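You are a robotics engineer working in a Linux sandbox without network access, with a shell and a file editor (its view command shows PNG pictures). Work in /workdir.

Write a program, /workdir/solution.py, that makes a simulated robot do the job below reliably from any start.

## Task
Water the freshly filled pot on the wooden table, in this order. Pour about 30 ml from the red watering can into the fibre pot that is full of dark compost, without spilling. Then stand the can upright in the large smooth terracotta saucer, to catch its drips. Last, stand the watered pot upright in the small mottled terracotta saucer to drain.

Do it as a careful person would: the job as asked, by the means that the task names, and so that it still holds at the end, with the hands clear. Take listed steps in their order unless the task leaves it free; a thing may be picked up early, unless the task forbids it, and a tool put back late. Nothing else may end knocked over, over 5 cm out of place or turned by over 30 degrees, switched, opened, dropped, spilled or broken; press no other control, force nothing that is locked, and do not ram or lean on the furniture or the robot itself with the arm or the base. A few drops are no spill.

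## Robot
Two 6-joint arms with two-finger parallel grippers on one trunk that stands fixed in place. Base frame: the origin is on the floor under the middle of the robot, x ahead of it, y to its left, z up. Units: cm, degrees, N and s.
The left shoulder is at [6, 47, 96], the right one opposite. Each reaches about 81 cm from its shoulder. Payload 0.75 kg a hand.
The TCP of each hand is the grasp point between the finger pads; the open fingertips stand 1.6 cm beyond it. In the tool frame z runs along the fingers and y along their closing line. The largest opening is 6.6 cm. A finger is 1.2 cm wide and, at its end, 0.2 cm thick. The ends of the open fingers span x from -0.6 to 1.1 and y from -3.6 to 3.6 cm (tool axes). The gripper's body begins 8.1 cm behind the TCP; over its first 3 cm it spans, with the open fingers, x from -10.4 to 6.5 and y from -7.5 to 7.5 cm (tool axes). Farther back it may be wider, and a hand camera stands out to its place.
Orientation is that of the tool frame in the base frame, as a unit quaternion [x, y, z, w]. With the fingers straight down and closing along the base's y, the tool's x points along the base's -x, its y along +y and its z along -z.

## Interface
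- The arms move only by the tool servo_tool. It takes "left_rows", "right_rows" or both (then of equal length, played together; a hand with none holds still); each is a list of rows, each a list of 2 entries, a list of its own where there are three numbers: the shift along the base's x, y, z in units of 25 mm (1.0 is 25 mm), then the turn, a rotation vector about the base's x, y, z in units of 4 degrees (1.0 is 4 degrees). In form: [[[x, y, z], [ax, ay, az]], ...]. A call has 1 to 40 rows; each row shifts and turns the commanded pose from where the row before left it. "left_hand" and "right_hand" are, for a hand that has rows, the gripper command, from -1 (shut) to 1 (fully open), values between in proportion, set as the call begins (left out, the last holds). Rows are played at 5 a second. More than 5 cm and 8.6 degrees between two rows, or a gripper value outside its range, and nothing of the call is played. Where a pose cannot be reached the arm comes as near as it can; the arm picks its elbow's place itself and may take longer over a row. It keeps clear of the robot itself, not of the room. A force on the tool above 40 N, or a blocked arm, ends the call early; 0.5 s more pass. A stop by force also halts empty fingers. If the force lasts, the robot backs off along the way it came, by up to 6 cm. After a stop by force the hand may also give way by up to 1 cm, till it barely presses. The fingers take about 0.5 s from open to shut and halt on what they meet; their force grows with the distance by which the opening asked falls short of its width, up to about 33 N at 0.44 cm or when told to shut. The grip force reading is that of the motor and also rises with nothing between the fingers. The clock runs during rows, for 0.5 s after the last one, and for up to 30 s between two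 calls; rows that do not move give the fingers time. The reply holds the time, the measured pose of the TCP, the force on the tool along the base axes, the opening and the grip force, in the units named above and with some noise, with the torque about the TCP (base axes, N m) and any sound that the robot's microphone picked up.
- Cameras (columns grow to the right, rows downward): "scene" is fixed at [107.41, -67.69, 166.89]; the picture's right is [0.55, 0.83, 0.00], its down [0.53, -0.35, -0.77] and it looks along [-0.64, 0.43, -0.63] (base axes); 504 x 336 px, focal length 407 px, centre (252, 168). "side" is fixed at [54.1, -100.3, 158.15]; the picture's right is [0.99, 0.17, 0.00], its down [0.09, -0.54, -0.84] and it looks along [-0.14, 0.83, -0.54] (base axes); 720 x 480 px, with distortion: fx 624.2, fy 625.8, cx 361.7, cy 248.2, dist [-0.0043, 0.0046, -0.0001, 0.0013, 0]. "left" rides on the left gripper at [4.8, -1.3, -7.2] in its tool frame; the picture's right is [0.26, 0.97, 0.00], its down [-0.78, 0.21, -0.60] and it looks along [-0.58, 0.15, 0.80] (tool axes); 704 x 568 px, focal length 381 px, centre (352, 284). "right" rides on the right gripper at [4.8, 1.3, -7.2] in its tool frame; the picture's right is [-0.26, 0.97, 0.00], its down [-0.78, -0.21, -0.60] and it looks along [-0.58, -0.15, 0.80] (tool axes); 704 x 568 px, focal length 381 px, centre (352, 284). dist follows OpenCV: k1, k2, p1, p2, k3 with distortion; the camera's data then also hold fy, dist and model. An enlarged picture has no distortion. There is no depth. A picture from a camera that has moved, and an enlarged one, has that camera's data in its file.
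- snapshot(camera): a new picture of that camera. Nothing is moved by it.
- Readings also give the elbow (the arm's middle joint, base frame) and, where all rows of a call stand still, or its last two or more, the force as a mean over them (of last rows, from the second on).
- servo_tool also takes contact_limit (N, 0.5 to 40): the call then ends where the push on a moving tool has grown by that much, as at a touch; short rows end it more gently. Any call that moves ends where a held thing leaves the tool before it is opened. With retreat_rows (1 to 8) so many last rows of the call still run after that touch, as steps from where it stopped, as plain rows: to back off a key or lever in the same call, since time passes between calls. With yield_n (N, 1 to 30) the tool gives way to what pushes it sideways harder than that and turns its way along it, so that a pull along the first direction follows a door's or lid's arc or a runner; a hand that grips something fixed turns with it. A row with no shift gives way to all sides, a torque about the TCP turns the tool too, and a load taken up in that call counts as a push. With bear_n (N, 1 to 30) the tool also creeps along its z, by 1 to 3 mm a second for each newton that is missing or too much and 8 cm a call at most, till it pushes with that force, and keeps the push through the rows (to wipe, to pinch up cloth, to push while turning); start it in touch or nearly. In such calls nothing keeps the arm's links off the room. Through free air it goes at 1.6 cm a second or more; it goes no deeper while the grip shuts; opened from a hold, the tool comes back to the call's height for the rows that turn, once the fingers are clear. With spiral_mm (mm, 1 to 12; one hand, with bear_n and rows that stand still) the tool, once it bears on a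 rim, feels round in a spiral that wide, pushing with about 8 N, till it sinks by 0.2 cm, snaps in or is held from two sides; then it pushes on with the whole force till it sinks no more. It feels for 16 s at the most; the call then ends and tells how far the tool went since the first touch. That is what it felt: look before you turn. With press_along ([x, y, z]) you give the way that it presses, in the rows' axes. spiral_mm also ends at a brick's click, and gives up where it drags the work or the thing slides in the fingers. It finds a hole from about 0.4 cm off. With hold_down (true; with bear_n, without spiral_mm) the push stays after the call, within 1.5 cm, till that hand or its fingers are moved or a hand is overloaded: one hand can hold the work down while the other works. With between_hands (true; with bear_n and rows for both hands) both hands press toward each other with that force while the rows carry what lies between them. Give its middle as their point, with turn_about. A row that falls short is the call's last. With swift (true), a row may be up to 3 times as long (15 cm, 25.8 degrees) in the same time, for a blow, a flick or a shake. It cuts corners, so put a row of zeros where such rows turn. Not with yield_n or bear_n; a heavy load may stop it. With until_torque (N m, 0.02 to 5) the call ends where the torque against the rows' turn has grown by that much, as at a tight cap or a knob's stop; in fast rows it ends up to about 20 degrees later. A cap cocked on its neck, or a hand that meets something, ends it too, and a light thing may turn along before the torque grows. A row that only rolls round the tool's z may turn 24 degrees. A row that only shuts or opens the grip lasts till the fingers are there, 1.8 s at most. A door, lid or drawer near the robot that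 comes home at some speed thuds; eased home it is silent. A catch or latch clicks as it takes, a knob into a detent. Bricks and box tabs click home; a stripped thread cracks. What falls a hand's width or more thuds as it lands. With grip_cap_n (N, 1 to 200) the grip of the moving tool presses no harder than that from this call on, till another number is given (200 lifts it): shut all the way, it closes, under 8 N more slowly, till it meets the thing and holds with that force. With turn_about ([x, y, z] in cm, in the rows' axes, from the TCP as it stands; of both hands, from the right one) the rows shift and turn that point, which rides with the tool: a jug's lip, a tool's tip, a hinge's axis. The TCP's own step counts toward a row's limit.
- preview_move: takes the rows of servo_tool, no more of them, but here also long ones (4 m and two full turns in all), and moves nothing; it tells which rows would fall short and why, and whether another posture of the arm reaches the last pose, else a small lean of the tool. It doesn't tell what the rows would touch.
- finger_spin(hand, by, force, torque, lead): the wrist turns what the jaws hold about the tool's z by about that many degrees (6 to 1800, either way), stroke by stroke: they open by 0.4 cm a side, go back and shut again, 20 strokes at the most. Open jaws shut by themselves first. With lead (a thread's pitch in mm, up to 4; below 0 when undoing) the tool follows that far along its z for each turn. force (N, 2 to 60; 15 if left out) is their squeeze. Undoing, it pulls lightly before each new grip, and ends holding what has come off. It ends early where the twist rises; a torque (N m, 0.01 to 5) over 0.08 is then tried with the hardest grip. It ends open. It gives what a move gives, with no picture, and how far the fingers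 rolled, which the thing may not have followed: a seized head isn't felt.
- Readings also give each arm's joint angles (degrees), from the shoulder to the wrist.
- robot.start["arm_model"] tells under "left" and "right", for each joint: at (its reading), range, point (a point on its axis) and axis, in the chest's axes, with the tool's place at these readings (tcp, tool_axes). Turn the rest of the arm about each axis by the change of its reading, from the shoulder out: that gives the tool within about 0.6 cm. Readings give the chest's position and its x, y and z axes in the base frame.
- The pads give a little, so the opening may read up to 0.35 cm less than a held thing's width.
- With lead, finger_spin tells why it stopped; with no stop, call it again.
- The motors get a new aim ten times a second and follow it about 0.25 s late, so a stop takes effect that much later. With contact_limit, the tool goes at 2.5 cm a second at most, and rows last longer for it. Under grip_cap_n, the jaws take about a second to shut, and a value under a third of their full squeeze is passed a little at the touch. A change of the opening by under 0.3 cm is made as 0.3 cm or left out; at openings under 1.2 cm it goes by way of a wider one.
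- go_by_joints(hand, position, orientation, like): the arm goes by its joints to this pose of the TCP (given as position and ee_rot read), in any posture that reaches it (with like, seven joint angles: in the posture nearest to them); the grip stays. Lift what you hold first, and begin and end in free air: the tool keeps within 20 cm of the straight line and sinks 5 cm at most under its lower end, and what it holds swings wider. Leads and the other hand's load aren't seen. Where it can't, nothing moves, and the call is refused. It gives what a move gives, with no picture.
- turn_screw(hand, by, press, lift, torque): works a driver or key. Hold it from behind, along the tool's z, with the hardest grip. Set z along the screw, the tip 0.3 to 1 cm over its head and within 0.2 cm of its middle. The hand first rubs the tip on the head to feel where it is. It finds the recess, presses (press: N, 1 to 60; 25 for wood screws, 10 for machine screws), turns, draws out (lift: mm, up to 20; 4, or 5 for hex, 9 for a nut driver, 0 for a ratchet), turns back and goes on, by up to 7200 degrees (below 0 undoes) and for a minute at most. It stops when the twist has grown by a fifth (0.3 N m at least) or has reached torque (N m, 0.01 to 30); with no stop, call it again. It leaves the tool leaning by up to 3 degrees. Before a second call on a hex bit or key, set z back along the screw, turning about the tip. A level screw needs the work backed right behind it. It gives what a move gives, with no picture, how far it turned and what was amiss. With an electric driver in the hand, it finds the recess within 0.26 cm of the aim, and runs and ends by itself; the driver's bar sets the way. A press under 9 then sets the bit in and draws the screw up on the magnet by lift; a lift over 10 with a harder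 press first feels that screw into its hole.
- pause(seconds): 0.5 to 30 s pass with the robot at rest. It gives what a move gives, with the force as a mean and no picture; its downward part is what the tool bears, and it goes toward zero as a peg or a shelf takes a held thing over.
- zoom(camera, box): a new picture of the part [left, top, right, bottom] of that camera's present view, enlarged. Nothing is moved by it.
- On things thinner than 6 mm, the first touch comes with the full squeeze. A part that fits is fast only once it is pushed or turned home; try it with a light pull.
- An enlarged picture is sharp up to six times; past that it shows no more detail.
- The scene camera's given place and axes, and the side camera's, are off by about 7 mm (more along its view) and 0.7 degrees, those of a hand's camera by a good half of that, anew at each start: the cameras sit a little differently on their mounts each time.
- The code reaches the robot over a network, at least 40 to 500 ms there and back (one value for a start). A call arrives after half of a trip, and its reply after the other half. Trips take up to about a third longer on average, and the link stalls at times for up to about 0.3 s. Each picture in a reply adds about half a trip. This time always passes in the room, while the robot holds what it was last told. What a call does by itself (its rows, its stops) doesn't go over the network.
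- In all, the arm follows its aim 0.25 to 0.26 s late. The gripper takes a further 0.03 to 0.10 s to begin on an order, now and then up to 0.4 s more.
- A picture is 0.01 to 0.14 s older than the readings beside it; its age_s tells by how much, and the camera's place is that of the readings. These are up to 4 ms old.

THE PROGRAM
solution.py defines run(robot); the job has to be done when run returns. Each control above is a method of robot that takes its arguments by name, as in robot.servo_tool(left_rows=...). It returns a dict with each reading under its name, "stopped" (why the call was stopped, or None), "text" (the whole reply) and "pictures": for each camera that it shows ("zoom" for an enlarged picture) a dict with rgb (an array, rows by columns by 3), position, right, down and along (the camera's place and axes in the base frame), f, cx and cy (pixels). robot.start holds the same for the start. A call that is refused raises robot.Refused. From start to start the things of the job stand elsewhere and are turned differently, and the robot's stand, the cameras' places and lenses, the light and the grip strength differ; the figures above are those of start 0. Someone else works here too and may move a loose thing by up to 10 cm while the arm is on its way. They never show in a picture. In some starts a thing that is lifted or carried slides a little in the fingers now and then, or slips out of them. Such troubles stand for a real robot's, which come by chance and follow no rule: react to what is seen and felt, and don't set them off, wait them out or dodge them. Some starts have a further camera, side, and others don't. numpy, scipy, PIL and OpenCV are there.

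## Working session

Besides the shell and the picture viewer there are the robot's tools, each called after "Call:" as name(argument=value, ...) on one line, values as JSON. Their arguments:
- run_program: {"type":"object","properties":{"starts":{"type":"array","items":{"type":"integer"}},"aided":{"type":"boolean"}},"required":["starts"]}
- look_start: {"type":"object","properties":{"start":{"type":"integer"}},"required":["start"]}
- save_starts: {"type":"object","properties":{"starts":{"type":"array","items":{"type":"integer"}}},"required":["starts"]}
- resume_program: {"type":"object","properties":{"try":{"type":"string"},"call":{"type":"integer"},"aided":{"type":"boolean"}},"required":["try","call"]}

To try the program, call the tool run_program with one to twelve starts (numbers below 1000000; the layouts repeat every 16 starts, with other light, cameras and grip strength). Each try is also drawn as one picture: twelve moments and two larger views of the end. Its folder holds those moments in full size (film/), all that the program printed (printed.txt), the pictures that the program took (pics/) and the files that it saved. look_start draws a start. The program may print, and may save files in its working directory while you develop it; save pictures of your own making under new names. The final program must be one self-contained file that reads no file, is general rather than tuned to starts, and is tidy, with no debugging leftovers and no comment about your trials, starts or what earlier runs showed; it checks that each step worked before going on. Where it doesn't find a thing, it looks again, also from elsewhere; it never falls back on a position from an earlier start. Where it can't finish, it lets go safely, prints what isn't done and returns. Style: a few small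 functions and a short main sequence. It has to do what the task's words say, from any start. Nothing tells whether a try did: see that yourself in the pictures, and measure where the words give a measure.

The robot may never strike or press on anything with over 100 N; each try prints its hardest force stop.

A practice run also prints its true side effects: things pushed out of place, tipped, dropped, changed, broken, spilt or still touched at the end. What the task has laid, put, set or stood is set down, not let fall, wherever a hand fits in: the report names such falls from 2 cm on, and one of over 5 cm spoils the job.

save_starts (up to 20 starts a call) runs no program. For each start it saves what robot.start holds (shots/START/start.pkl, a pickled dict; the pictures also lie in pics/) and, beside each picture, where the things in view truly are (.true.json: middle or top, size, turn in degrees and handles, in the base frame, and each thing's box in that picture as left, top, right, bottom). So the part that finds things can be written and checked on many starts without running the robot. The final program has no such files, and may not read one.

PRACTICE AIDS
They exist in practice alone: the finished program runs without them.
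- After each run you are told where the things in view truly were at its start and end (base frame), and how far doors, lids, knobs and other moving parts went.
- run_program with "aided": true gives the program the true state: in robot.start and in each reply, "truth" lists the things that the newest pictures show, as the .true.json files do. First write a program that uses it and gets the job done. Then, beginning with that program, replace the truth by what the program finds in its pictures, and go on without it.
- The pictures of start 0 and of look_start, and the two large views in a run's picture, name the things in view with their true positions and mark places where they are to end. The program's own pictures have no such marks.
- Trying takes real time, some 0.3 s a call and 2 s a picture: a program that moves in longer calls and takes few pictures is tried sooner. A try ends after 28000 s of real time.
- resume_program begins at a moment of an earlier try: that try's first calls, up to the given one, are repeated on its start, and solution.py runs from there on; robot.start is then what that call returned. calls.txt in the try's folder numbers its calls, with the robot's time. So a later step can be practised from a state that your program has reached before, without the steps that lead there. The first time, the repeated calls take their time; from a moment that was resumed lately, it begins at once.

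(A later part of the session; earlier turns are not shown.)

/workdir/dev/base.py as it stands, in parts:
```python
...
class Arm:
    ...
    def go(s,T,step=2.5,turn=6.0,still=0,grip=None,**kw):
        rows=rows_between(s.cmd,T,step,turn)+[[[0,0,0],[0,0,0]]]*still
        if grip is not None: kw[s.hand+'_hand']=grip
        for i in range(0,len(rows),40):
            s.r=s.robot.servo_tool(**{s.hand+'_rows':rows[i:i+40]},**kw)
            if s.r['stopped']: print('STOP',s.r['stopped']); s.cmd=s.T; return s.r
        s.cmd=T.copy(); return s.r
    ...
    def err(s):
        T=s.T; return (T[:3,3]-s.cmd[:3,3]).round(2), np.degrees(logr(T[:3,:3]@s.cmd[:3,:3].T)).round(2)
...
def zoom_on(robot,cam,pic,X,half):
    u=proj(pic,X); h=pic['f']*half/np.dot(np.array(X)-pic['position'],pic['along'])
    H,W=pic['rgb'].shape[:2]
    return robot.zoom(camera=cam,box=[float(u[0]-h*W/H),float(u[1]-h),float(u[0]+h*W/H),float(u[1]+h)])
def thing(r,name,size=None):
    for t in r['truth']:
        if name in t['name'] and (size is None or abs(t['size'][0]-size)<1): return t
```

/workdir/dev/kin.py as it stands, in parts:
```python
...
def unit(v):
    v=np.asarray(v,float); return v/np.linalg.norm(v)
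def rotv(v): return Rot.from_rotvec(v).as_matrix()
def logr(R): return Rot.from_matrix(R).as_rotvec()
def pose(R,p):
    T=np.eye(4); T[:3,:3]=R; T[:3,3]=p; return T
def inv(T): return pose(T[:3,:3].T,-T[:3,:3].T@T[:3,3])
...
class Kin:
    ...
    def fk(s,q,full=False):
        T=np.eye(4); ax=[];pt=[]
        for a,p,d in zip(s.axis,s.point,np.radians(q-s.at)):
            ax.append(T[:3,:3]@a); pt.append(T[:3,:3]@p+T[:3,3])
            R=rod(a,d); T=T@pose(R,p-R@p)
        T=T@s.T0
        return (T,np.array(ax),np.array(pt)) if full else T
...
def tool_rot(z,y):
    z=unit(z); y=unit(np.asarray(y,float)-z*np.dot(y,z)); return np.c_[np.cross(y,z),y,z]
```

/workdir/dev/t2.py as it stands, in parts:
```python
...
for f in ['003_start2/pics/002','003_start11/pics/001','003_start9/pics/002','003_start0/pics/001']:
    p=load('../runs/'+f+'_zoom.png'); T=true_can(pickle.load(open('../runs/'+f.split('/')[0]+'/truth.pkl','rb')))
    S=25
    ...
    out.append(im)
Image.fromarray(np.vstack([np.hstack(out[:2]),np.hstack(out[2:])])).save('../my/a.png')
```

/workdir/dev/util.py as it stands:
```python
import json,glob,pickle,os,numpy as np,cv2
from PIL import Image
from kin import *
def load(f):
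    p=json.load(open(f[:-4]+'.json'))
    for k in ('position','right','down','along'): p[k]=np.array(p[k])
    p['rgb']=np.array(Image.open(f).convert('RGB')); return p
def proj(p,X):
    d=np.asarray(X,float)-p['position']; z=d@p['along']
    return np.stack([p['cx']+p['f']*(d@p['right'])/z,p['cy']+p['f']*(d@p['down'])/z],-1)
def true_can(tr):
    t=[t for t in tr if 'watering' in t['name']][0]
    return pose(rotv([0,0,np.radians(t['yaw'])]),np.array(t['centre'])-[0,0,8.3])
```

View /workdir/my/a.png

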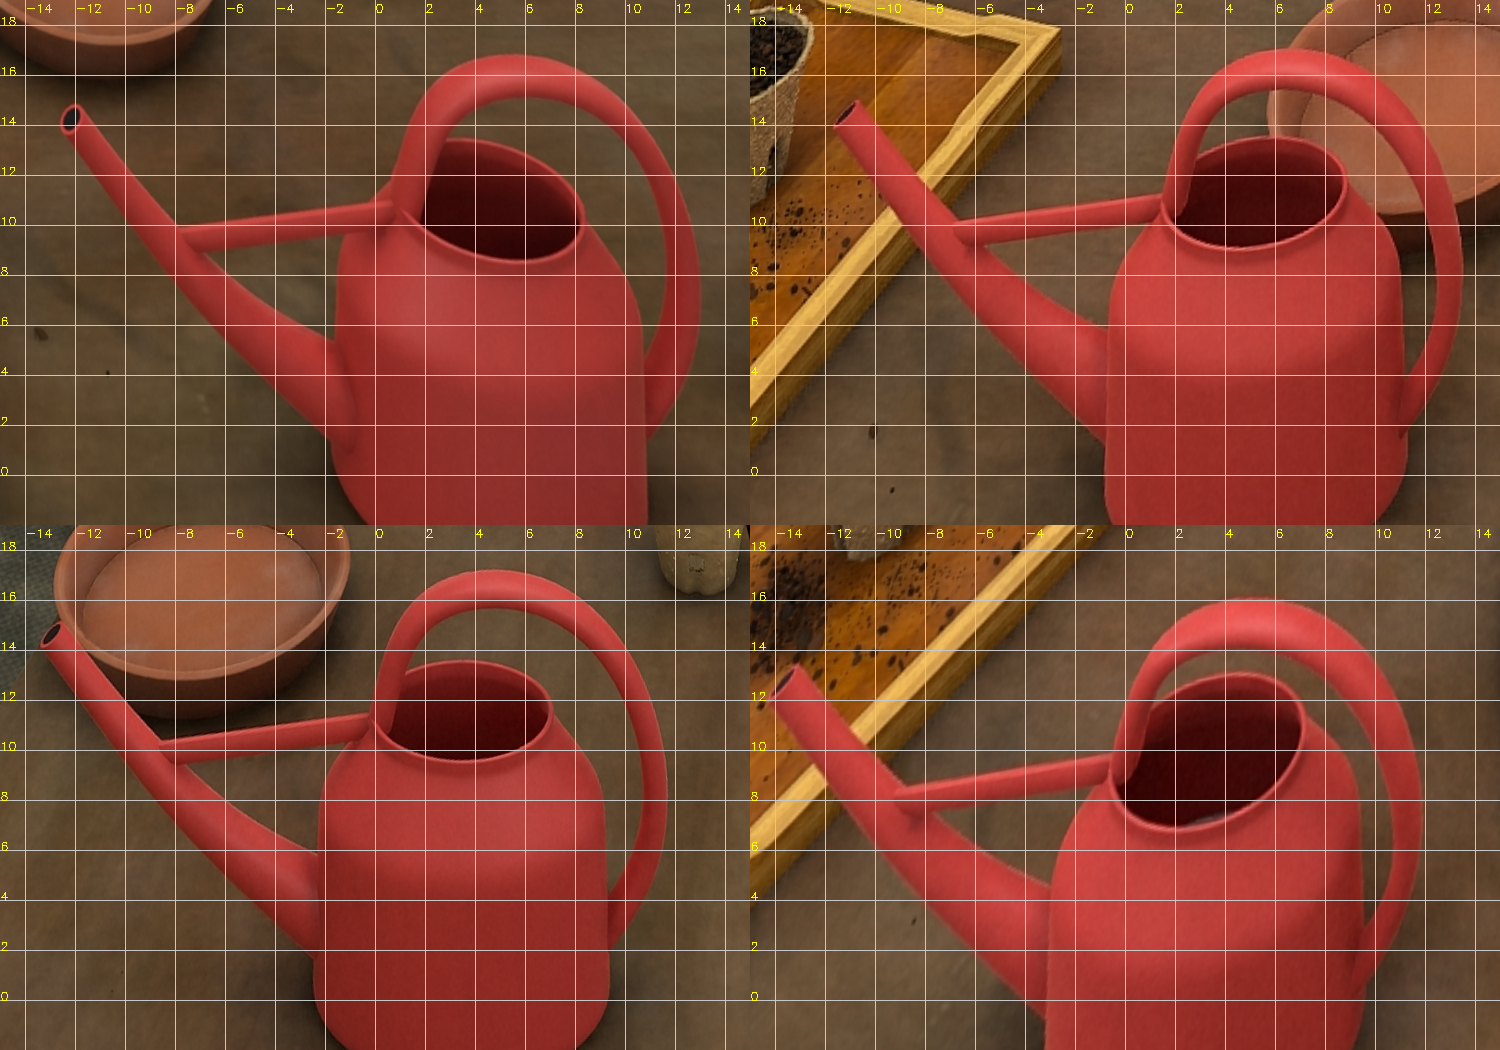

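```bash
cd /workdir/dev; cat > shape.py <<'E'
from util import *
from scipy.interpolate import CubicSpline, PchipInterpolator
from scipy.ndimage import map_coordinates
NR=24
def rings(c,u,v,n=NR):
    t=np.linspace(0,2*np.pi,n,endpoint=False)
    return c[:,None]+np.cos(t)[:,None]*u[:,None]+np.sin(t)[:,None]*v[:,None]
def tube(knots,n):
    k=np.array(knots,float); s=np.linspace(0,len(k)-1,n)
    sp=CubicSpline(np.arange(len(k)),k); q=sp(s); d=sp(s,1)[:,:2]; d/=np.linalg.norm(d,axis=1)[:,None]
    z=np.zeros(n)
    return rings(np.c_[q[:,0],z,q[:,1]],np.c_[-d[:,1],z,d[:,0]]*q[:,2:3],np.c_[z,-q[:,3],z])
def lathe(k,n=48):
    k=np.array(k,float); z=np.zeros(len(k))
    return rings(np.c_[z,z,k[:,0]],np.c_[k[:,1],z,z],np.c_[z,k[:,2],z],n)
def capped(G,e=0.03):
    c=G.mean(1); d0=unit(c[0]-c[1]); d1=unit(c[-1]-c[-2])
    def sh(g,c,d,f,h): return (c+(g-c)*f+d*h)[None]
    return np.concatenate([sh(G[0],c[0],d0,.9,e),sh(G[0],c[0],d0,.97,e),G,sh(G[-1],c[-1],d1,.97,e),sh(G[-1],c[-1],d1,.9,e)])
def normals(G):
    a=np.roll(G,-1,1)-np.roll(G,1,1); d=np.diff(G,axis=0); d/=np.linalg.norm(d,axis=2,keepdims=True)
    b=np.concatenate([d[:1],d[1:]+d[:-1],d[-1:]])
    N=np.cross(a,b); N/=np.linalg.norm(N,axis=2,keepdims=True)
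    m=len(G)//2
    return N*np.sign(np.sum(N[m]*(G[m]-G[m].mean(0))))
def can_parts(P):
    return [capped(lathe(P['body'])),tube(P['handle'],37),capped(tube(P['spout'],21)),tube(P['strut'],12)]
def render(parts,T,pic,shape=None):
    m=np.zeros(pic['rgb'].shape[:2],np.uint8)
    for G in parts:
        u=((proj(pic,G@T[:3,:3].T+T[:3,3])-.5)*8).round().astype(np.int32)
        for i in range(len(u)-1):
            cv2.fillConvexPoly(m,cv2.convexHull(u[i:i+2].reshape(-1,2)),1,8,3)
    return m
def contour_idx(parts,T,pic):
    """flat index pairs + weights of the outline points"""
    eye=inv(T)[:3,:3]@pic['position']+inv(T)[:3,3]
    I=[];J=[];W=[];NN=[];off=0
    for G in parts:
        N=normals(G); s=np.sum(N*(G-eye),2); idx=off+np.arange(s.size).reshape(s.shape); off+=s.size; NN.append(N.reshape(-1,3))
        for a,b,ia,ib in ((s,np.roll(s,-1,1),idx,np.roll(idx,-1,1)),(s[:-1],s[1:],idx[:-1],idx[1:])):
            k=a*b<0; I.append(ia[k]);J.append(ib[k]);W.append(a[k]/(a[k]-b[k]))
    I,J,W=map(np.concatenate,(I,J,W)); W=W[:,None]
    V=np.concatenate([G.reshape(-1,3) for G in parts]); NN=np.concatenate(NN)
    X=V[I]*(1-W)+V[J]*W; N=NN[I]*(1-W)+NN[J]*W
    Xw=X@T[:3,:3].T+T[:3,3]; u=proj(pic,Xw); n=proj(pic,Xw+0.01*N@T[:3,:3].T)-u; n/=np.linalg.norm(n,axis=1)[:,None]
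    m=render(parts,T,pic); o=u+2.0*n; H,Wd=m.shape
    ok=(o[:,0]>4)&(o[:,0]<Wd-4)&(o[:,1]>4)&(o[:,1]<H-4)
    ok[ok]=m[o[ok,1].astype(int),o[ok,0].astype(int)]==0
    return I[ok],J[ok],W[ok],X[ok],u[ok],n[ok]
def redness(rgb):
    f=rgb.astype(np.float32); return f[...,0]+f[...,2]-2*f[...,1]
def edges(F,u,n,reach,least=6):
    s=np.arange(-reach-1,reach+1.01,0.5)
    p=u[:,None]+s[None,:,None]*n[:,None]-.5
    v=map_coordinates(F,[p[...,1],p[...,0]],order=1,mode='nearest')
    g=(v[:,:-4]-v[:,4:])/2; s=s[2:-2]
    k=np.argmax(g*np.exp(-.5*(s/reach)**2),1); kk=np.clip(k,1,len(s)-2); r=np.arange(len(k))
    a,b,c=g[r,kk-1],g[r,kk],g[r,kk+1]
    d=s[kk]+.5*np.clip(.5*(a-c)/np.minimum(a-2*b+c,-1e-6),-1,1)
    return d,(b>least)&(k==kk)
P0=dict(body=[[0,5.6,3.75],[0.15,5.85,3.95],[0.5,6.0,4.1],[2,5.95,4.05],[4,5.9,4.02],[6,5.85,4.0],[7.2,5.8,3.95],[8,5.6,3.8],[9,5.0,3.4],[10,4.1,2.9],[10.5,3.65,2.6],[10.8,3.6,2.55],[11,3.62,2.57]],
 handle=[[3.2,10.5,.6,.7],[2.8,13,.6,.7],[1.5,15.2,.6,.7],[-1,16,.6,.7],[-3.5,15.5,.6,.7],[-5.8,13.5,.6,.7],[-7.2,10.5,.6,.7],[-7.7,7.5,.6,.7],[-7.2,4,.6,.7],[-5.8,2.3,.6,.7]],
 spout=[[5.2,3.0,1.7,1.7],[8.5,5.7,1.15,1.15],[12,9.2,.8,.8],[14.3,11.7,.62,.62],[16.6,14.2,.5,.5]],
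 strut=[[3.5,10.5,.33,.33],[12,9.4,.33,.33]])
def my_frame(T): return T@pose(rotv([0,0,np.pi]),[4.3,0,0])
def overlay(pic,parts,T,scale=1):
    im=cv2.resize(pic['rgb'],None,fx=scale,fy=scale,interpolation=cv2.INTER_CUBIC)
    *_,u,n=contour_idx(parts,T,pic)
    for p in u*scale: cv2.circle(im,(int(p[0]),int(p[1])),1,(0,255,0),-1)
    return im
E
cat > fitshape.py <<'E'
from shape import *
import copy,sys
files=sorted(glob.glob('../runs/003_start*/pics/*zoom.png'))
views=[]
for f in files:
    p=load(f); T=my_frame(true_can(pickle.load(open(f.split('/pics')[0]+'/truth.pkl','rb'))))
    F=cv2.GaussianBlur(redness(p['rgb']),(0,0),0.7)
    r=p['rgb'].astype(np.float32)+4; seg=(np.log(r[...,0]*r[...,2]/r[...,1]**2)>0.65).astype(np.float32)
    m=render(can_parts(P0),T,p).astype(np.float32)
    res=cv2.matchTemplate(np.pad(seg,60),m,cv2.TM_CCORR); dy,dx=np.array(np.unravel_index(res.argmax(),res.shape))-60
    z=np.dot(T[:3,3]-p['position'],p['along']); T0=T.copy(); T[:3,3]+=(dx*p['right']+dy*p['down'])*z/p['f']
    views.append(dict(p=p,T=T,T0=T0,F=F))
keys=list(P0); 
def flat(P): return np.concatenate([np.ravel(P[k]) for k in keys])
def unflat(x):
    P={};o=0
    for k in keys:
        sh=np.shape(P0[k]); n=sh[0]*sh[1]; P[k]=x[o:o+n].reshape(sh); o+=n
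    return P
x0=flat(P0); x=x0.copy()
sig=unflat(np.full(len(x0),0.5)); sig['body'][:,0]=0.01; sig['body'][-1,0]=0.5; sig['body'][-2,0]=0.3; sig['body'][-3,0]=0.2;sig['body'][0,0]=1e-4; sig=flat(sig)
def verts(x): return np.concatenate([G.reshape(-1,3) for G in can_parts(unflat(x))])
for it,reach in enumerate([10,8,6,5,4,3,3,2,2,2,2,2]):
    parts=can_parts(unflat(x)); V=verts(x)
    dV=np.stack([(verts(x+1e-4*e)-V)/1e-4 for e in np.eye(len(x))],-1)
    n=len(x)+6*len(views); H=np.zeros((n,n)); g=np.zeros(n); rs=[]
    for k,v in enumerate(views):
        p,T=v['p'],v['T']; I,J,W,X,u,nn=contour_idx(parts,T,p); d,ok=edges(v['F'],u,nn,reach)
        Xw=X@T[:3,:3].T+T[:3,3]
        G=np.stack([np.sum((proj(p,Xw+1e-3*e)-u)*nn,1)/1e-3 for e in np.eye(3)],1)
        A=np.zeros((len(u),n))
        if it>1: A[:,:len(x)]=np.einsum('ni,nik->nk',G@T[:3,:3],dV[I]*(1-W[...,None])+dV[J]*W[...,None])
        o=len(x)+6*k; A[:,o:o+3]=G; A[:,o+3:o+6]=np.cross(Xw-T[:3,3],G)
        w=ok/(1+(d/(reach*.3))**2); H+=A.T@(A*w[:,None])/2; g+=A.T@(w*d)/2; rs.append(np.median(abs(d[ok])))
        pr=np.r_[[1/1.0**2]*3,[1/np.radians(.6)**2]*3]; e=np.r_[v['T0'][:3,3]-T[:3,3],logr(v['T0'][:3,:3]@T[:3,:3].T)]
        H[o:o+6,o:o+6]+=np.diag(pr); g[o:o+6]+=pr*e
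    H[:len(x),:len(x)]+=np.diag(1/sig**2); g[:len(x)]+=(x0-x)/sig**2
    # known overall size
    for val,fn in ((25.2,lambda V:V[:,0].argmax()),(16.6,lambda V:V[:,2].argmax()),(4.1,lambda V:V[:,1].argmax())):
        i=fn(V); a=np.zeros(n)
        if val==25.2: j=V[:,0].argmin(); a[:len(x)]=dV[i,0]-dV[j,0]; cur=V[i,0]-V[j,0]
        elif val==16.6: a[:len(x)]=dV[i,2]; cur=V[i,2]
        else: a[:len(x)]=dV[i,1]; cur=V[i,1]
        H+=np.outer(a,a)/.04**2; g+=a*(val-cur)/.04**2
    s=np.linalg.solve(H,g); x=x+s[:len(x)]
    for k,v in enumerate(views):
        o=len(x)+6*k; v['T']=pose(rotv(s[o+3:o+6])@v['T'][:3,:3],v['T'][:3,3]+s[o:o+3])
    print(it,np.round(rs,2))
P=unflat(x); np.set_printoptions(suppress=True)
for k in P: print(k,P[k].round(2).tolist())
V=verts(x); print(V.min(0),V.max(0))
for v in views: print((v['T'][:3,3]-v['T0'][:3,3]).round(2),np.degrees(logr(v['T'][:3,:3]@v['T0'][:3,:3].T)).round(2))
pickle.dump((P,[v['T'] for v in views],files),open('shape.pkl','wb'))
ims=[cv2.resize(overlay(v['p'],can_parts(P),v['T'],2),(780,520),interpolation=cv2.INTER_AREA) for v in [views[i] for i in (4,1,5,11)]]
Image.fromarray(np.vstack([np.hstack(ims[:2]),np.hstack(ims[2:])])).save('../my/a.png')
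E
time python3 fitshape.py
```

```text
0 [2.82 1.15 1.99 1.81 1.36 0.81 1.21 1.73 2.08 1.51 1.28 2.54 1.36 1.08
 2.2  2.59]
1 [1.41 0.57 1.01 1.02 1.37 0.41 0.92 1.08 0.92 1.07 0.42 1.32 0.64 0.8
 0.5  1.92]
2 [1.17 0.57 0.96 0.93 1.36 0.39 0.95 1.07 0.97 0.8  0.39 1.33 0.62 0.7
 0.4  1.56]
3 [0.23 0.2  0.2  0.28 0.22 0.19 0.26 0.31 0.2  0.29 0.16 0.29 0.2  0.25
 0.2  0.33]
4 [0.17 0.2  0.14 0.15 0.21 0.23 0.16 0.18 0.15 0.21 0.13 0.19 0.18 0.11
 0.15 0.19]
5 [0.13 0.15 0.11 0.14 0.16 0.18 0.14 0.2  0.12 0.16 0.15 0.15 0.15 0.14
 0.14 0.15]
6 [0.12 0.16 0.12 0.12 0.14 0.14 0.14 0.15 0.11 0.14 0.13 0.13 0.17 0.16
 0.14 0.15]
7 [0.11 0.14 0.12 0.12 0.13 0.16 0.13 0.16 0.11 0.12 0.13 0.12 0.16 0.16
 0.13 0.13]
8 [0.12 0.15 0.12 0.11 0.14 0.16 0.13 0.16 0.11 0.14 0.13 0.12 0.17 0.14
 0.13 0.13]
9 [0.11 0.14 0.12 0.12 0.16 0.15 0.13 0.17 0.11 0.13 0.12 0.13 0.17 0.14
 0.14 0.13]
10 [0.11 0.14 0.13 0.11 0.16 0.13 0.13 0.17 0.11 0.14 0.13 0.12 0.17 0.13
 0.12 0.13]
11 [0.11 0.12 0.13 0.11 0.15 0.13 0.13 0.17 0.1  0.13 0.12 0.12 0.17 0.14
 0.11 0.13]
body [[0.0, 5.62, 3.64], [0.15, 5.89, 4.07], [0.5, 5.99, 4.13], [2.0, 5.92, 4.08], [4.0, 5.85, 4.04], [6.0, 5.79, 4.0], [7.2, 5.74, 3.98], [8.0, 5.56, 3.84], [9.0, 4.87, 3.38], [10.0, 4.15, 2.88], [10.52, 3.84, 2.7], [11.03, 3.71, 2.59], [11.16, 3.69, 2.58]]
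handle [[3.38, 10.53, 0.45, 0.68], [2.69, 13.07, 0.5, 0.77], [1.38, 15.18, 0.51, 0.75], [-1.0, 16.02, 0.57, 0.72], [-3.68, 15.51, 0.53, 0.74], [-5.9, 13.63, 0.5, 0.78], [-7.36, 10.6, 0.51, 0.76], [-7.73, 7.19, 0.5, 0.77], [-7.03, 4.41, 0.52, 0.75], [-5.71, 2.31, 0.54, 0.76]]
spout [[5.09, 2.94, 1.71, 1.32], [9.0, 5.61, 1.01, 0.91], [12.07, 8.54, 0.75, 0.72], [14.67, 11.69, 0.59, 0.59], [16.5, 14.12, 0.57, 0.56]]
strut [[3.4, 10.56, 0.5, 0.23], [11.71, 9.37, 0.51, 0.23]]
[-8.25277271 -4.13422543 -0.03      ] [16.95872237  4.13422543 16.59300552]
[ 1.17 -0.01  0.2 ] [-0.04 -0.21 -1.14]
[-0.68 -0.25  0.98] [0.25 0.36 0.12]
[-1.53 -0.    0.7 ] [-0.11  0.01 -0.48]
[ 1.07 -0.93  0.78] [-0.16 -0.36  0.03]
[-0.22 -0.97  0.19] [-0.54 -0.1   0.93]
[-1.28 -0.54  0.47] [ 0.05  0.15 -0.27]
[0.09 0.38 0.06] [-0.07 -0.13 -0.28]
[-0.06 -0.36  0.29] [ 0.14  0.07 -0.08]
[ 0.71 -0.11  0.15] [-0.5  -0.29 -0.41]
[-0.24 -0.21 -0.21] [ 0.08 -0.06 -0.09]
[-0.6   0.75  0.24] [-0.28  0.54 -0.14]
[0.45 0.14 0.39] [0.29 0.07 0.38]
[-0.51 -0.37 -0.48] [-0.31  0.39  0.22]
[-0.35  0.4   0.51] [ 0.21 -0.27 -0.22]
[-2.08  0.31  0.06] [-0.01  0.16  0.46]
[-0.92 -0.12  0.23] [-0.13  0.16  0.22]
real	0m3.768s
user	0m5.253s
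sys	0m0.185s
```

View /workdir/my/a.png

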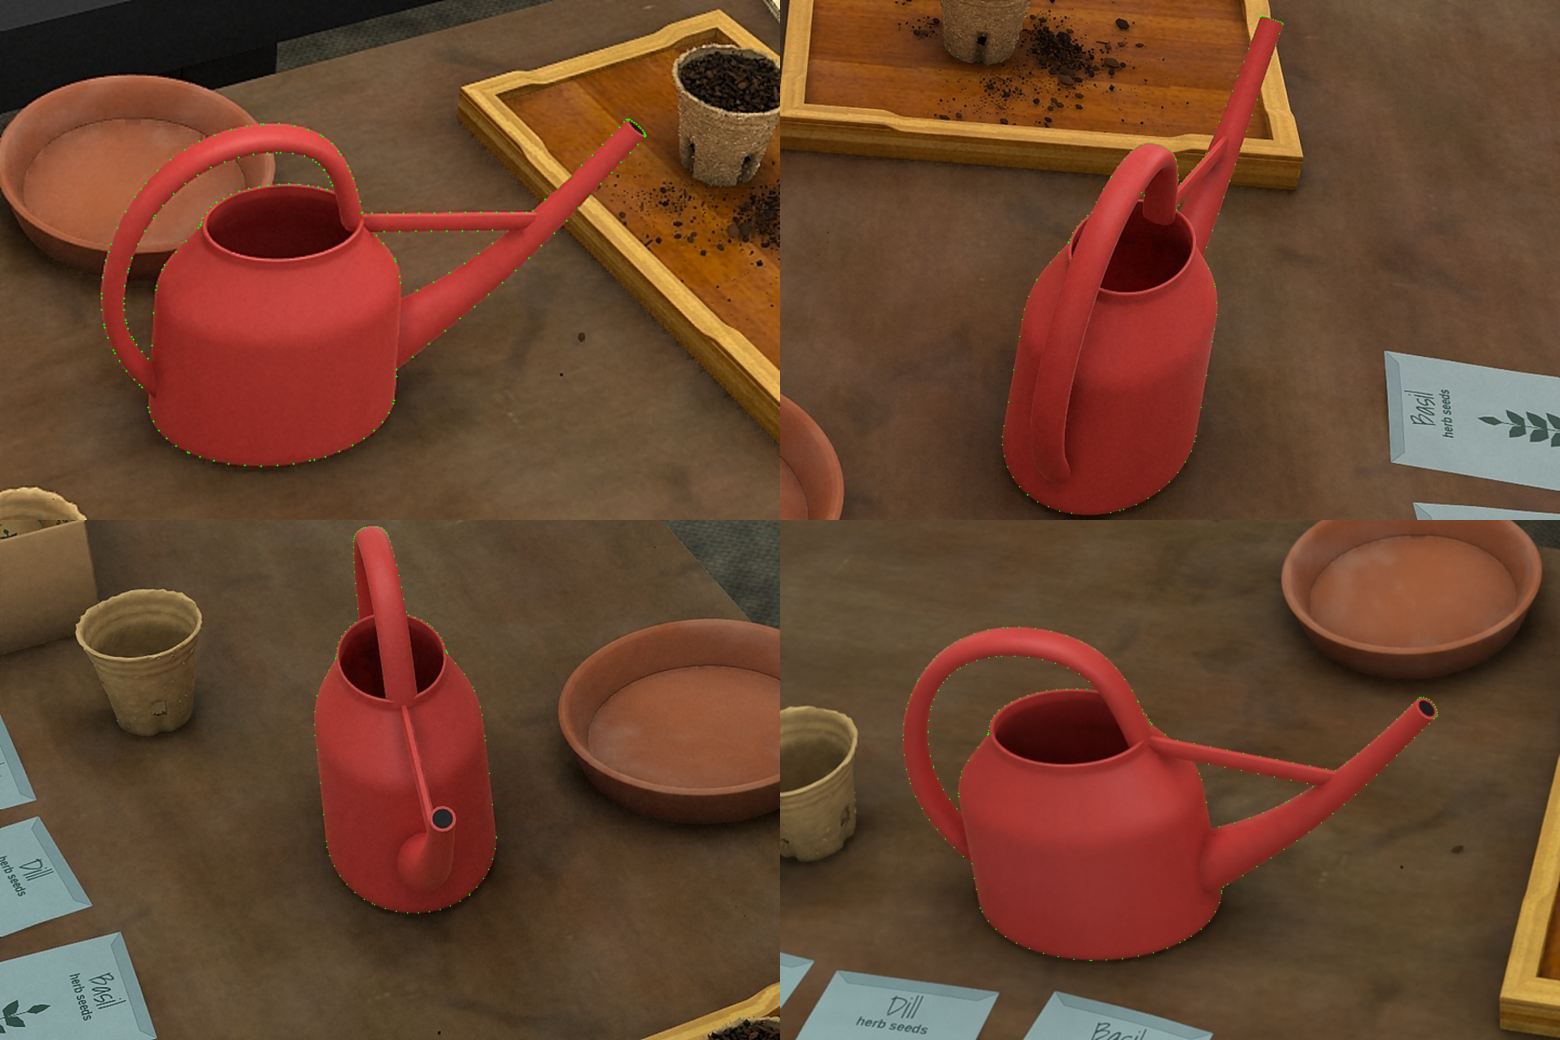

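```bash
cd /workdir/dev; cat > t3.py <<'E'
from shape import *
P,Ts,files=pickle.load(open('shape.pkl','rb'))
out=[]
for i in (2,3,6,8,13,14):
    p=load(files[i]); T=Ts[i]
    c=proj(p,T[:3,:3]@[0,0,11.1]+T[:3,3]); h=p['f']*4.2/np.linalg.norm(T[:3,3]-p['position']); S=250/h
    M=np.array([[S,0,250-S*(c[0]-.5)],[0,S,250-S*(c[1]-.5)]]); im=cv2.warpAffine(p['rgb'],M,(500,500),flags=cv2.INTER_CUBIC)
    im=np.clip(im*1.6,0,255).astype(np.uint8)
    t=np.linspace(0,2*np.pi,120)
    for z,col in ((3,(255,255,0)),(4,(0,255,0)),(5,(0,255,255)),(6,(255,255,255))):
        X=np.c_[(np.interp(z,P['body'][:,0],P['body'][:,1])-.15)*np.cos(t),(np.interp(z,P['body'][:,0],P['body'][:,2])-.15)*np.sin(t),z+0*t]
        for u in (proj(p,X@T[:3,:3].T+T[:3,3])-c)*S+250: cv2.circle(im,(int(u[0]),int(u[1])),1,col,-1)
    out.append(im)
Image.fromarray(np.vstack([np.hstack(out[:3]),np.hstack(out[3:])])).save('../my/a.png')
E
python3 t3.py
```

```text
(no output)
```

View /workdir/my/a.png

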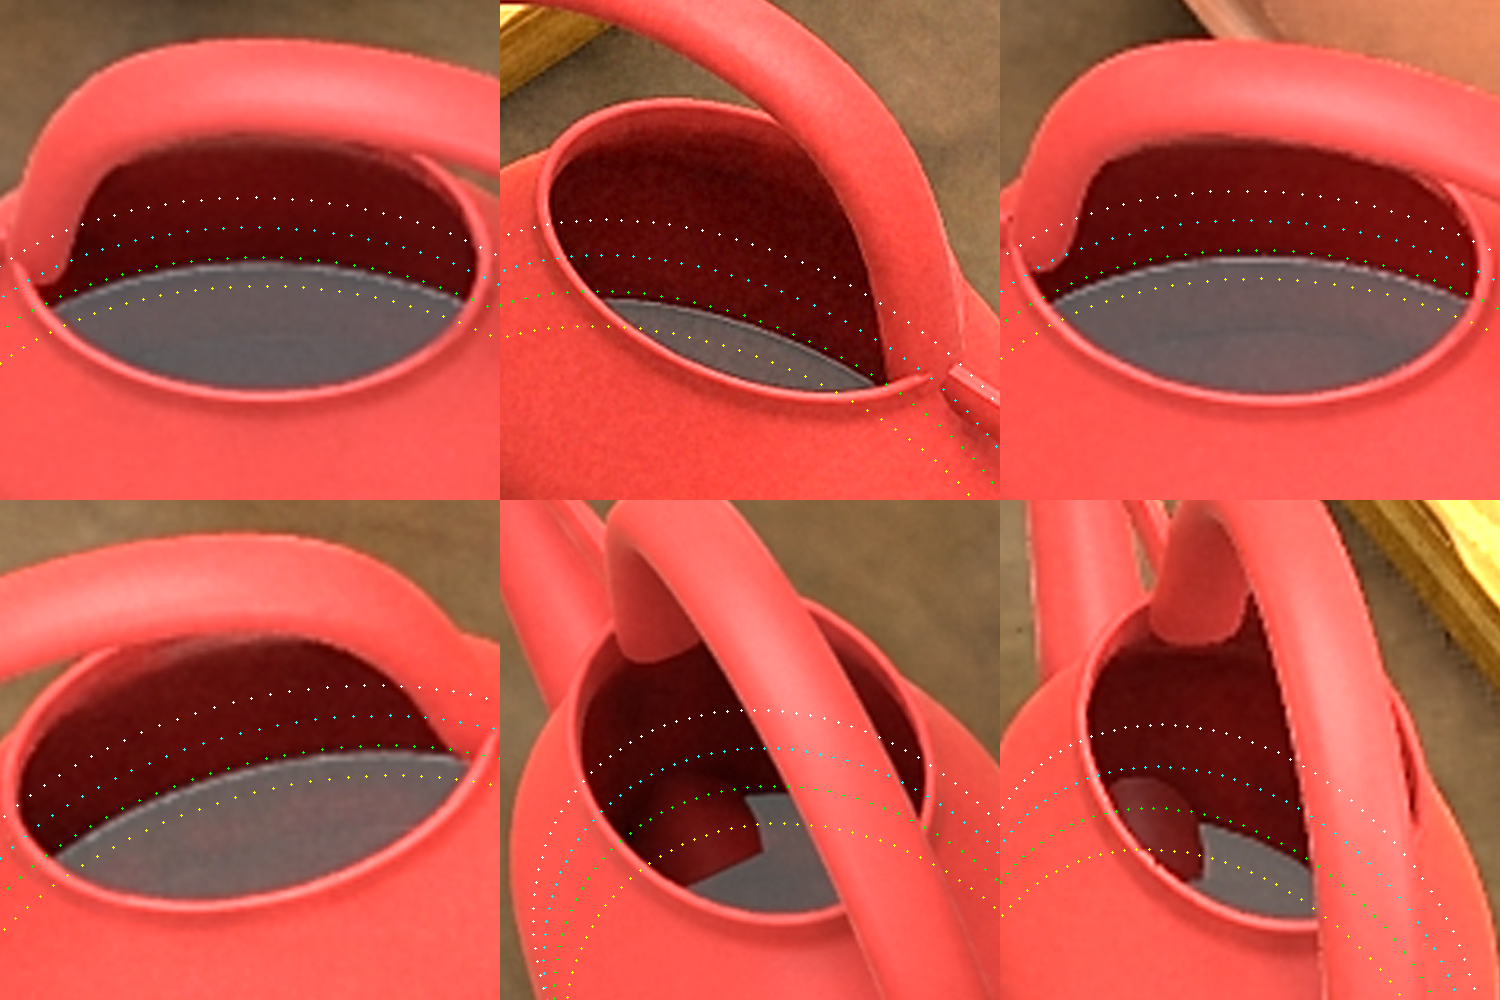

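```bash
cd /workdir/dev; cat > vis.py <<'E'
import cv2
from scipy.interpolate import CubicSpline
from scipy.ndimage import map_coordinates
def rings(c,u,v,n=24):
    t=np.linspace(0,2*np.pi,n,endpoint=False)
    return c[:,None]+np.cos(t)[:,None]*u[:,None]+np.sin(t)[:,None]*v[:,None]
def tube(knots,n):
    k=np.array(knots,float); s=np.linspace(0,len(k)-1,n)
    sp=CubicSpline(np.arange(len(k)),k); q=sp(s); d=sp(s,1)[:,:2]; d/=np.linalg.norm(d,axis=1)[:,None]
    z=np.zeros(n)
    return rings(np.c_[q[:,0],z,q[:,1]],np.c_[-d[:,1],z,d[:,0]]*q[:,2:3],np.c_[z,-q[:,3],z])
def lathe(k,n=48):
    k=np.array(k,float); z=np.zeros(len(k))
    return rings(np.c_[z,z,k[:,0]],np.c_[k[:,1],z,z],np.c_[z,k[:,-1],z],n)
def capped(G,e=0.03):
    c=G.mean(1); d0=unit(c[0]-c[1]); d1=unit(c[-1]-c[-2])
    def sh(g,c,d,f,h): return (c+(g-c)*f+d*h)[None]
    return np.concatenate([sh(G[0],c[0],d0,.9,e),sh(G[0],c[0],d0,.97,e),G,sh(G[-1],c[-1],d1,.97,e),sh(G[-1],c[-1],d1,.9,e)])
def normals(G):
    a=np.roll(G,-1,1)-np.roll(G,1,1); d=np.diff(G,axis=0); d/=np.linalg.norm(d,axis=2,keepdims=True)
    b=np.concatenate([d[:1],d[1:]+d[:-1],d[-1:]])
    N=np.cross(a,b); N/=np.linalg.norm(N,axis=2,keepdims=True)
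    m=len(G)//2
    return N*np.sign(np.sum(N[m]*(G[m]-G[m].mean(0))))
BODY=[[0.0, 5.62, 3.75], [0.15, 5.89, 4.05], [0.5, 5.99, 4.13], [2.0, 5.92, 4.08], [4.0, 5.85, 4.04], [6.0, 5.79, 4.0], [7.2, 5.74, 3.98], [8.0, 5.56, 3.84], [9.0, 4.87, 3.38], [10.0, 4.15, 2.88], [10.52, 3.84, 2.7], [11.03, 3.71, 2.59], [11.16, 3.69, 2.58]]
HANDLE=[[3.38, 10.53, 0.45, 0.68], [2.69, 13.07, 0.5, 0.77], [1.38, 15.18, 0.51, 0.75], [-1.0, 16.02, 0.57, 0.72], [-3.68, 15.51, 0.53, 0.74], [-5.9, 13.63, 0.5, 0.78], [-7.36, 10.6, 0.51, 0.76], [-7.73, 7.19, 0.5, 0.77], [-7.03, 4.41, 0.52, 0.75], [-5.71, 2.31, 0.54, 0.76]]
SPOUT=[[5.09, 2.94, 1.71, 1.32], [9.0, 5.61, 1.01, 0.91], [12.07, 8.54, 0.75, 0.72], [14.67, 11.69, 0.59, 0.59], [16.5, 14.12, 0.57, 0.56]]
STRUT=[[3.4, 10.56, 0.5, 0.23], [11.71, 9.37, 0.51, 0.23]]
CAN=[(G,normals(G)) for G in (capped(lathe(BODY)),tube(HANDLE,37),capped(tube(SPOUT,21)),tube(STRUT,12))]
TIP=np.array([16.5,0,14.12])
def tf(T,X): return np.asarray(X)@T[:3,:3].T+T[:3,3]
def render(parts,T,pic):
    m=np.zeros(pic['rgb'].shape[:2],np.uint8)
    for G,_ in parts:
        X=tf(T,G); front=((X-pic['position'])@pic['along']).min(1)>1
        u=((np.clip(proj(pic,X),-2e4,2e4)-.5)*8).round().astype(np.int32)
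        for i in np.flatnonzero(front[1:]&front[:-1]):
            cv2.fillConvexPoly(m,cv2.convexHull(u[i:i+2].reshape(-1,2)),1,8,3)
    return m
def outline(parts,T,pic):
    eye=tf(inv(T),pic['position']); pts=[]
    for G,N in parts:
        s=np.sum(N*(G-eye),2); A=np.concatenate([G,N,s[...,None]],2)
        for a,b in ((A,np.roll(A,-1,1)),(A[:-1],A[1:])):
            k=a[...,6]*b[...,6]<0; a,b=a[k],b[k]; pts.append(a+(b-a)*(a[:,6:]/(a[:,6:]-b[:,6:])))
    pts=np.concatenate(pts); X=tf(T,pts[:,:3]); u=proj(pic,X); n=proj(pic,X+0.01*pts[:,3:6]@T[:3,:3].T)-u; n/=np.linalg.norm(n,axis=1)[:,None]
    m=render(parts,T,pic); o=u+2.0*n; H,W=m.shape
    ok=(o[:,0]>4)&(o[:,0]<W-4)&(o[:,1]>4)&(o[:,1]<H-4)&((X-pic['position'])@pic['along']>1)
    ok[ok]=m[o[ok,1].astype(int),o[ok,0].astype(int)]==0
    return X[ok],u[ok],n[ok]
def redness(rgb):
    f=rgb.astype(np.float32); return cv2.GaussianBlur(f[...,0]+f[...,2]-2*f[...,1],(0,0),0.7)
def red_mask(rgb):
    r=cv2.GaussianBlur(rgb.astype(np.float32),(0,0),0.7)+4; return (np.log(r[...,0]*r[...,2]/r[...,1]**2)>0.65)
def edges(F,u,n,reach,least=6):
    s=np.arange(-reach-1,reach+1.01,0.5)
    p=u[:,None]+s[None,:,None]*n[:,None]-.5
    v=map_coordinates(F,[p[...,1],p[...,0]],order=1,mode='nearest')
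    g=(v[:,:-4]-v[:,4:])/2; s=s[2:-2]
    k=np.argmax(g*np.exp(-.5*(s/reach)**2),1); kk=np.clip(k,1,len(s)-2); r=np.arange(len(k))
    a,b,c=g[r,kk-1],g[r,kk],g[r,kk+1]
    d=s[kk]+.5*np.clip(.5*(a-c)/np.minimum(a-2*b+c,-1e-6),-1,1)
    return d,(b>least)&(k==kk)
def fit(parts,T,pic,F,reaches=(24,16,12,8,6,4,3,2,2),sp=3.0,sr=8.0):
    T0=T.copy()
    for reach in reaches:
        X,u,n=outline(parts,T,pic); d,ok=edges(F,u,n,reach); c=X.mean(0)
        G=np.stack([np.sum((proj(pic,X+1e-3*e)-u)*n,1)/1e-3 for e in np.eye(3)],1)
        A=np.c_[G,np.cross(X-T[:3,3],G)]; w=ok/(1+(d/(reach*.3))**2)/(reach*.5)**2
        pr=np.r_[[1/sp**2]*3,[1/np.radians(sr)**2]*3]; e=np.r_[T0[:3,3]-T[:3,3],logr(T0[:3,:3]@T[:3,:3].T)]
        s=np.linalg.solve(A.T@(A*w[:,None])+np.diag(pr),A.T@(w*d)+pr*e)
        T=pose(rotv(s[3:])@T[:3,:3],T[:3,3]+s[:3])
    return T,np.mean(ok&(abs(d)<1)),len(d)
def swing_onto(parts,T,pic,seg,pad=70):
    m=render(parts,T,pic).astype(np.float32)[::2,::2]; seg=seg.astype(np.float32)[::2,::2]; pad//=2
    res=cv2.matchTemplate(np.pad(seg,pad),m,cv2.TM_CCORR); dy,dx=2*(np.array(np.unravel_index(res.argmax(),res.shape))-pad)
    v,u=np.nonzero(m); c=2*np.array([u.mean(),v.mean()])
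    a,b=ray(pic,c),ray(pic,c+[dx,dy]); R=rotv(np.cross(a,b))
    return pose(R,pic['position']-R@pic['position'])@T
def ray(p,u):
    u=np.asarray(u,float); d=p['along']+(u[...,:1]-p['cx'])/p['f']*p['right']+(u[...,1:]-p['cy'])/p['f']*p['down']
    return d/np.linalg.norm(d,axis=-1,keepdims=True)
def see_can(T,pic):
    return fit(CAN,swing_onto(CAN,T,pic,red_mask(pic['rgb'])),pic,redness(pic['rgb']))
def truth_can(r):
    t=thing(r,'watering')
    return pose(rotv([0,0,np.radians(t['yaw'])]),np.array(t['centre'])-[0,0,8.3])@pose(rotv([0,0,np.pi]),[4.35,0,0])
def show(T): return f"{T[:3,3].round(2)} ypr {Rot.from_matrix(T[:3,:3]).as_euler('ZYX',degrees=True).round(2)}"
HS=CubicSpline(np.arange(len(HANDLE)),np.array(HANDLE)[:,:2])
def grasp(s,side,flip,lean=0.,down=0.):
    """tool pose in the can frame"""
    p=HS(s); t=-unit(HS(s,1)); t=np.array([t[0],0,t[1]]); n=np.array([-t[2],0,t[0]])
    z=np.array([0,side,0.]); y=n*flip
    R=tool_rot(z,y); R=rotv(t*np.radians(-down)*side)@rotv(n*np.radians(-lean)*side)@R
    return pose(R,[p[0],0,p[1]])
def all_ik(k,T):
    """closed-form postures, elbow up"""
    w=T[:3,3]-20*T[:3,2]-k.point[1]; sg=np.sign(k.axis[0][2])
    az=np.arctan2(w[1],w[0]); r=np.hypot(w[0],w[1]); d=np.hypot(r,w[2]); a=np.hypot(5.955,30); b=30; off=np.arctan2(5.955,30)
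    c=(d*d-a*a-b*b)/(2*a*b)
    if c>=1: return []
    bend=np.arccos(c); q2=np.arctan2(r,w[2])-np.arctan2(b*np.sin(bend),a+b*np.cos(bend))-off; q3=bend+off
    M=(rotv([0,0,az])@rotv([0,q2+q3,0])).T@T[:3,:3]
    out=[]
    for s in (1,-1):
        q5=s*np.arccos(np.clip(M[2,2],-1,1)); q4=np.arctan2(s*M[1,2],s*M[0,2]); q6=np.arctan2(s*M[2,1],-s*M[2,0])
        q=np.degrees([sg*az,q2,q3,sg*q4,q5,sg*q6])
        if np.all(q>k.range[:,0]) and np.all(q<k.range[:,1]): out.append(q)
    return out
def seven(q): return [float(v) for v in np.insert(q,2,0)]
def joints_to(arm,T,q):
    arm.r=arm.robot.go_by_joints(hand=arm.hand,position=T[:3,3].tolist(),orientation=Rot.from_matrix(T[:3,:3]).as_quat().tolist(),like=seven(q)); arm.cmd=T.copy()
    return arm.r
def shift(x=0,y=0,z=0): return pose(np.eye(3),[x,y,z])
E
cat > t4.py <<'E'
exec(open('kin.py').read()+open('base.py').read()+open('vis.py').read())
import json
np.set_printoptions(suppress=True,linewidth=200)
for s in (0,3,9):
    st=pickle.load(open(f'../shots/{s}/start.pkl','rb')); st['truth']=json.load(open(f'../shots/{s}/pics/000_scene.true.json'))['things']
    k=Kin(st,'right'); C=truth_can(st); print(s,show(C))
    for side in (1,-1):
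        for flip in (1,-1):
            G=C@grasp(3.7,side,flip)
            for q in all_ik(k,G): print(side,flip,'x',G[:3,0].round(2),q.round(0),np.abs(k.fk(q)-G).max().round(2))
print(grasp(3.7,1,1).round(2))
E
python3 t4.py
```

```text
0 [ 65.03 -19.27  85.  ] ypr [66.  0.  0.]
-1 1 x [0.39 0.88 0.28] [  40.   43.   73. -102.   67. -135.] 0.03
-1 1 x [0.39 0.88 0.28] [ 40.  43.  73.  78. -67.  45.] 0.02
-1 -1 x [-0.39 -0.88 -0.28] [  40.   43.   73. -102.   67.   45.] 0.02
-1 -1 x [-0.39 -0.88 -0.28] [  40.   43.   73.   78.  -67. -135.] 0.02
3 [ 62.   -20.95  85.  ] ypr [-90.   0.   0.]
1 1 x [ 0.    0.96 -0.28] [  39.   33.   91. -125.   50. -149.] 0.03
1 1 x [ 0.    0.96 -0.28] [ 39.  33.  91.  55. -50.  31.] 0.03
1 -1 x [-0.   -0.96  0.28] [  39.   33.   91. -125.   50.   31.] 0.03
1 -1 x [-0.   -0.96  0.28] [  39.   33.   91.   55.  -50. -149.] 0.03
9 [ 60.02 -19.85  85.  ] ypr [166.   0.   0.]
-1 1 x [-0.93  0.23  0.28] [  8.  44.  70.  99.  70. -10.] 0.03
-1 1 x [-0.93  0.23  0.28] [  8.  44.  70. -81. -70. 170.] 0.02
-1 -1 x [ 0.93 -0.23 -0.28] [  8.  44.  70.  99.  70. 170.] 0.03
-1 -1 x [ 0.93 -0.23 -0.28] [  8.  44.  70. -81. -70. -10.] 0.01
[[-0.96 -0.28  0.   -2.9 ]
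 [ 0.    0.    1.    0.  ]
 [-0.28  0.96  0.   15.81]
 [ 0.    0.    0.    1.  ]]
```

```bash
cd /workdir; cat > dev/p2.py <<'E'
np.set_printoptions(suppress=True,linewidth=200)
def run(robot):
    s=robot.start; k=Kin(s,'right'); a=Arm(robot,'right')
    C=truth_can(s); print('true',show(C))
    best=[(abs(q[3])+abs(q[5]),side,q) for side in (1,-1) for q in all_ik(k,C@grasp(3.7,side,side))]
    _,side,q=min(best,key=lambda b:b[0]); g=grasp(3.7,side,side); print(side,q)
    def near(T,q): return min(all_ik(k,T),key=lambda x:abs(x-q).max())
    P=shift(z=8)@C@g@shift(z=-16)
    r=joints_to(a,P,near(P,q)); print(r['text'])
    def look(tag):
        r=robot.snapshot(camera='right'); p=r['pictures']['right']
        T,sc,n=see_can(C,p); print(tag,'t',r['time'],'err',*a.err(),'q',a.r['right_joint angles'],'\n    seen',show(T),round(sc,2),n)
        return T
    look('far')
    for back,up in ((16,0),(12,0),(8,0)):
        a.go(shift(z=up)@C@g@shift(z=-back),still=2); E=look(f'back {back}')
    for back in (5,2.5,0):
        a.go(E@g@shift(z=-back),step=1,still=2); E2=look(f'back {back}')
        if back>0: E=E2
    zoom_on(robot,'scene',s['pictures']['scene'],tf(C,[0,0,14]),9)
    r=a.go(a.cmd,still=5,grip=-1); print(r['text']); look('closed'); print(thing(r,'watering'))
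    r=a.go(shift(z=4)@a.cmd,step=.7,still=3); print(r['text']); C=shift(z=4)@C; look('lifted'); print(thing(r,'watering'))
    zoom_on(robot,'scene',s['pictures']['scene'],tf(C,[4,0,8]),14)
    r=a.go(shift(z=5)@a.cmd,step=.7,still=3); C=shift(z=5)@C; E=look('lifted')
    for i in range(4):
        D=pose(rotv(C[:3,1]*np.radians(5)),[0,0,0]); c=a.cmd[:3,3]; D=shift(*c)@D@shift(*-c)
        r=a.go(D@a.cmd,turn=1,still=3); C=D@C; E=look(f'tilt {5*i+5}'); print('   inhand',show(inv(a.T)@E),thing(r,'watering'))
    zoom_on(robot,'scene',s['pictures']['scene'],tf(C,[4,0,8]),14)
E
cat dev/kin.py dev/base.py dev/vis.py dev/p2.py > solution.py
```

```text
(no output)
```

Call:
run_program(starts=[3], aided=true)

```text
start 3: the program crashed; ended at 4 s after 2 calls; force stops 0; side effects: none; picture: runs/004_start3/film.png
truly, at the start (base frame, cm): small watering can middle [62.0, -25.3, 93.3], turned 90.0 degrees; filled fibre pot middle [58.7, 5.4, 89.5], turned 136.0 degrees; plant saucer middle [46.9, -25.2, 86.4], turned 77.0 degrees; plant saucer middle [61.5, 24.6, 86.0], turned 8.0 degrees; plant mister trigger middle [47.3, -89.5, 103.0], turned to -0.0 degrees (shut 0.0, open 20.0); wooden plant label middle [47.9, 19.6, 85.7], turned 165.0 degrees; wooden plant label middle [48.0, 19.6, 85.5], turned 165.0 degrees; wooden plant label middle [47.9, 19.6, 85.3], turned 165.0 degrees; wooden plant label middle [47.9, 19.6, 85.1], turned 166.0 degrees; plant mister middle [50.0, -88.0, 96.2], turned 30.0 degrees; wooden pot tamper middle [47.0, 35.0, 88.3], turned 90.0 degrees; bamboo tray middle [61.6, 5.4, 86.1], turned 92.0 degrees
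truly, at the end (base frame, cm): small watering can middle [62.0, -25.3, 93.3], turned 90.0 degrees; filled fibre pot middle [58.7, 5.4, 89.5], turned 136.0 degrees; plant saucer middle [46.9, -25.2, 86.4], turned 77.0 degrees; plant saucer middle [61.5, 24.6, 86.0], turned 8.0 degrees; bamboo tray middle [61.6, 5.4, 86.1], turned 92.0 degrees; wooden plant label middle [47.9, 19.6, 85.7], turned 165.0 degrees; wooden plant label middle [48.0, 19.6, 85.5], turned 165.0 degrees; wooden plant label middle [47.9, 19.6, 85.3], turned 165.0 degrees; wooden plant label middle [47.9, 19.6, 85.1], turned 166.0 degrees; empty fibre pot middle [71.5, -40.0, 87.9], turned 130.0 degrees; wooden pot tamper middle [47.0, 35.0, 88.3], turned 90.0 degrees; basil seed packet middle [84.0, -20.5, 85.1], its own corners [[89.1, -25.0, 85.0], [89.8, -17.0, 85.0], [78.9, -16.0, 85.0], [78.2, -24.0, 85.0]], 100% lying open
truly, parts that move: plant mister trigger turns from 0 (shut) to 20 (open) degrees: -0 at the start, -0 to -0 on the way, -0 at the end
true [ 62.   -20.95  85.  ] ypr [-90.   0.   0.]
1 [ 38.78670435  33.32505277  91.12085435  54.86082757 -49.99838673  31.29051113]
time: 4.0
left_position: [27.26, 9.9, 112.87]
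left_ee_rot: [0.001, 1.0, 0.004, -0.004]
left_force: [0.7, 0.2, 0.5]
left_wrist_torque: [-0.01, -0.1, 0.06]
left_grip_width: 6.61
left_grasp_force: 0.0
left_joint angles: [60.1, 17.6, 0.0, 52.9, 0.2, 110.3, 60.0]
left_elbow: [13.3, 34.2, 122.8]
right_position: [46.12, -18.01, 108.67]
right_ee_rot: [0.424, 0.569, 0.423, 0.563]
right_force: [2.7, 1.3, 4.9]
right_wrist_torque: [-0.09, 0.14, 0.32]
right_grip_width: 6.61
right_grasp_force: 0.1
right_joint angles: [55.1, 7.7, 0.0, 114.8, 69.7, -60.8, 21.3]
right_elbow: [11.71, -38.8, 124.88]
chest position: [-0.01, 0.01, 95.98]
chest axes: [[1.0, 0.0, 0.0], [0.0, 1.0, 0.0], [0.0, 0.0, 1.0]]
Traceback (most recent call last):
  File "solution.py", line 199, in run
    look('far')
    ~~~~^^^^^^^
  File "solution.py", line 197, in look
    T,sc,n=see_can(C,p); print(tag,'t',r['time'],'err',*a.err(),'q',a.r['right_joint angles'],'\n    seen',show(T),round(sc,2),n)
                                       ~^^^^^^^^
KeyError: 'time'
```

```bash
cd /workdir; sed -i "s/print(tag,'t',r\['time'\]/print(tag,'t',a.r['time']/" dev/p2.py; cat dev/kin.py dev/base.py dev/vis.py dev/p2.py > solution.py
```

```text
(no output)
```

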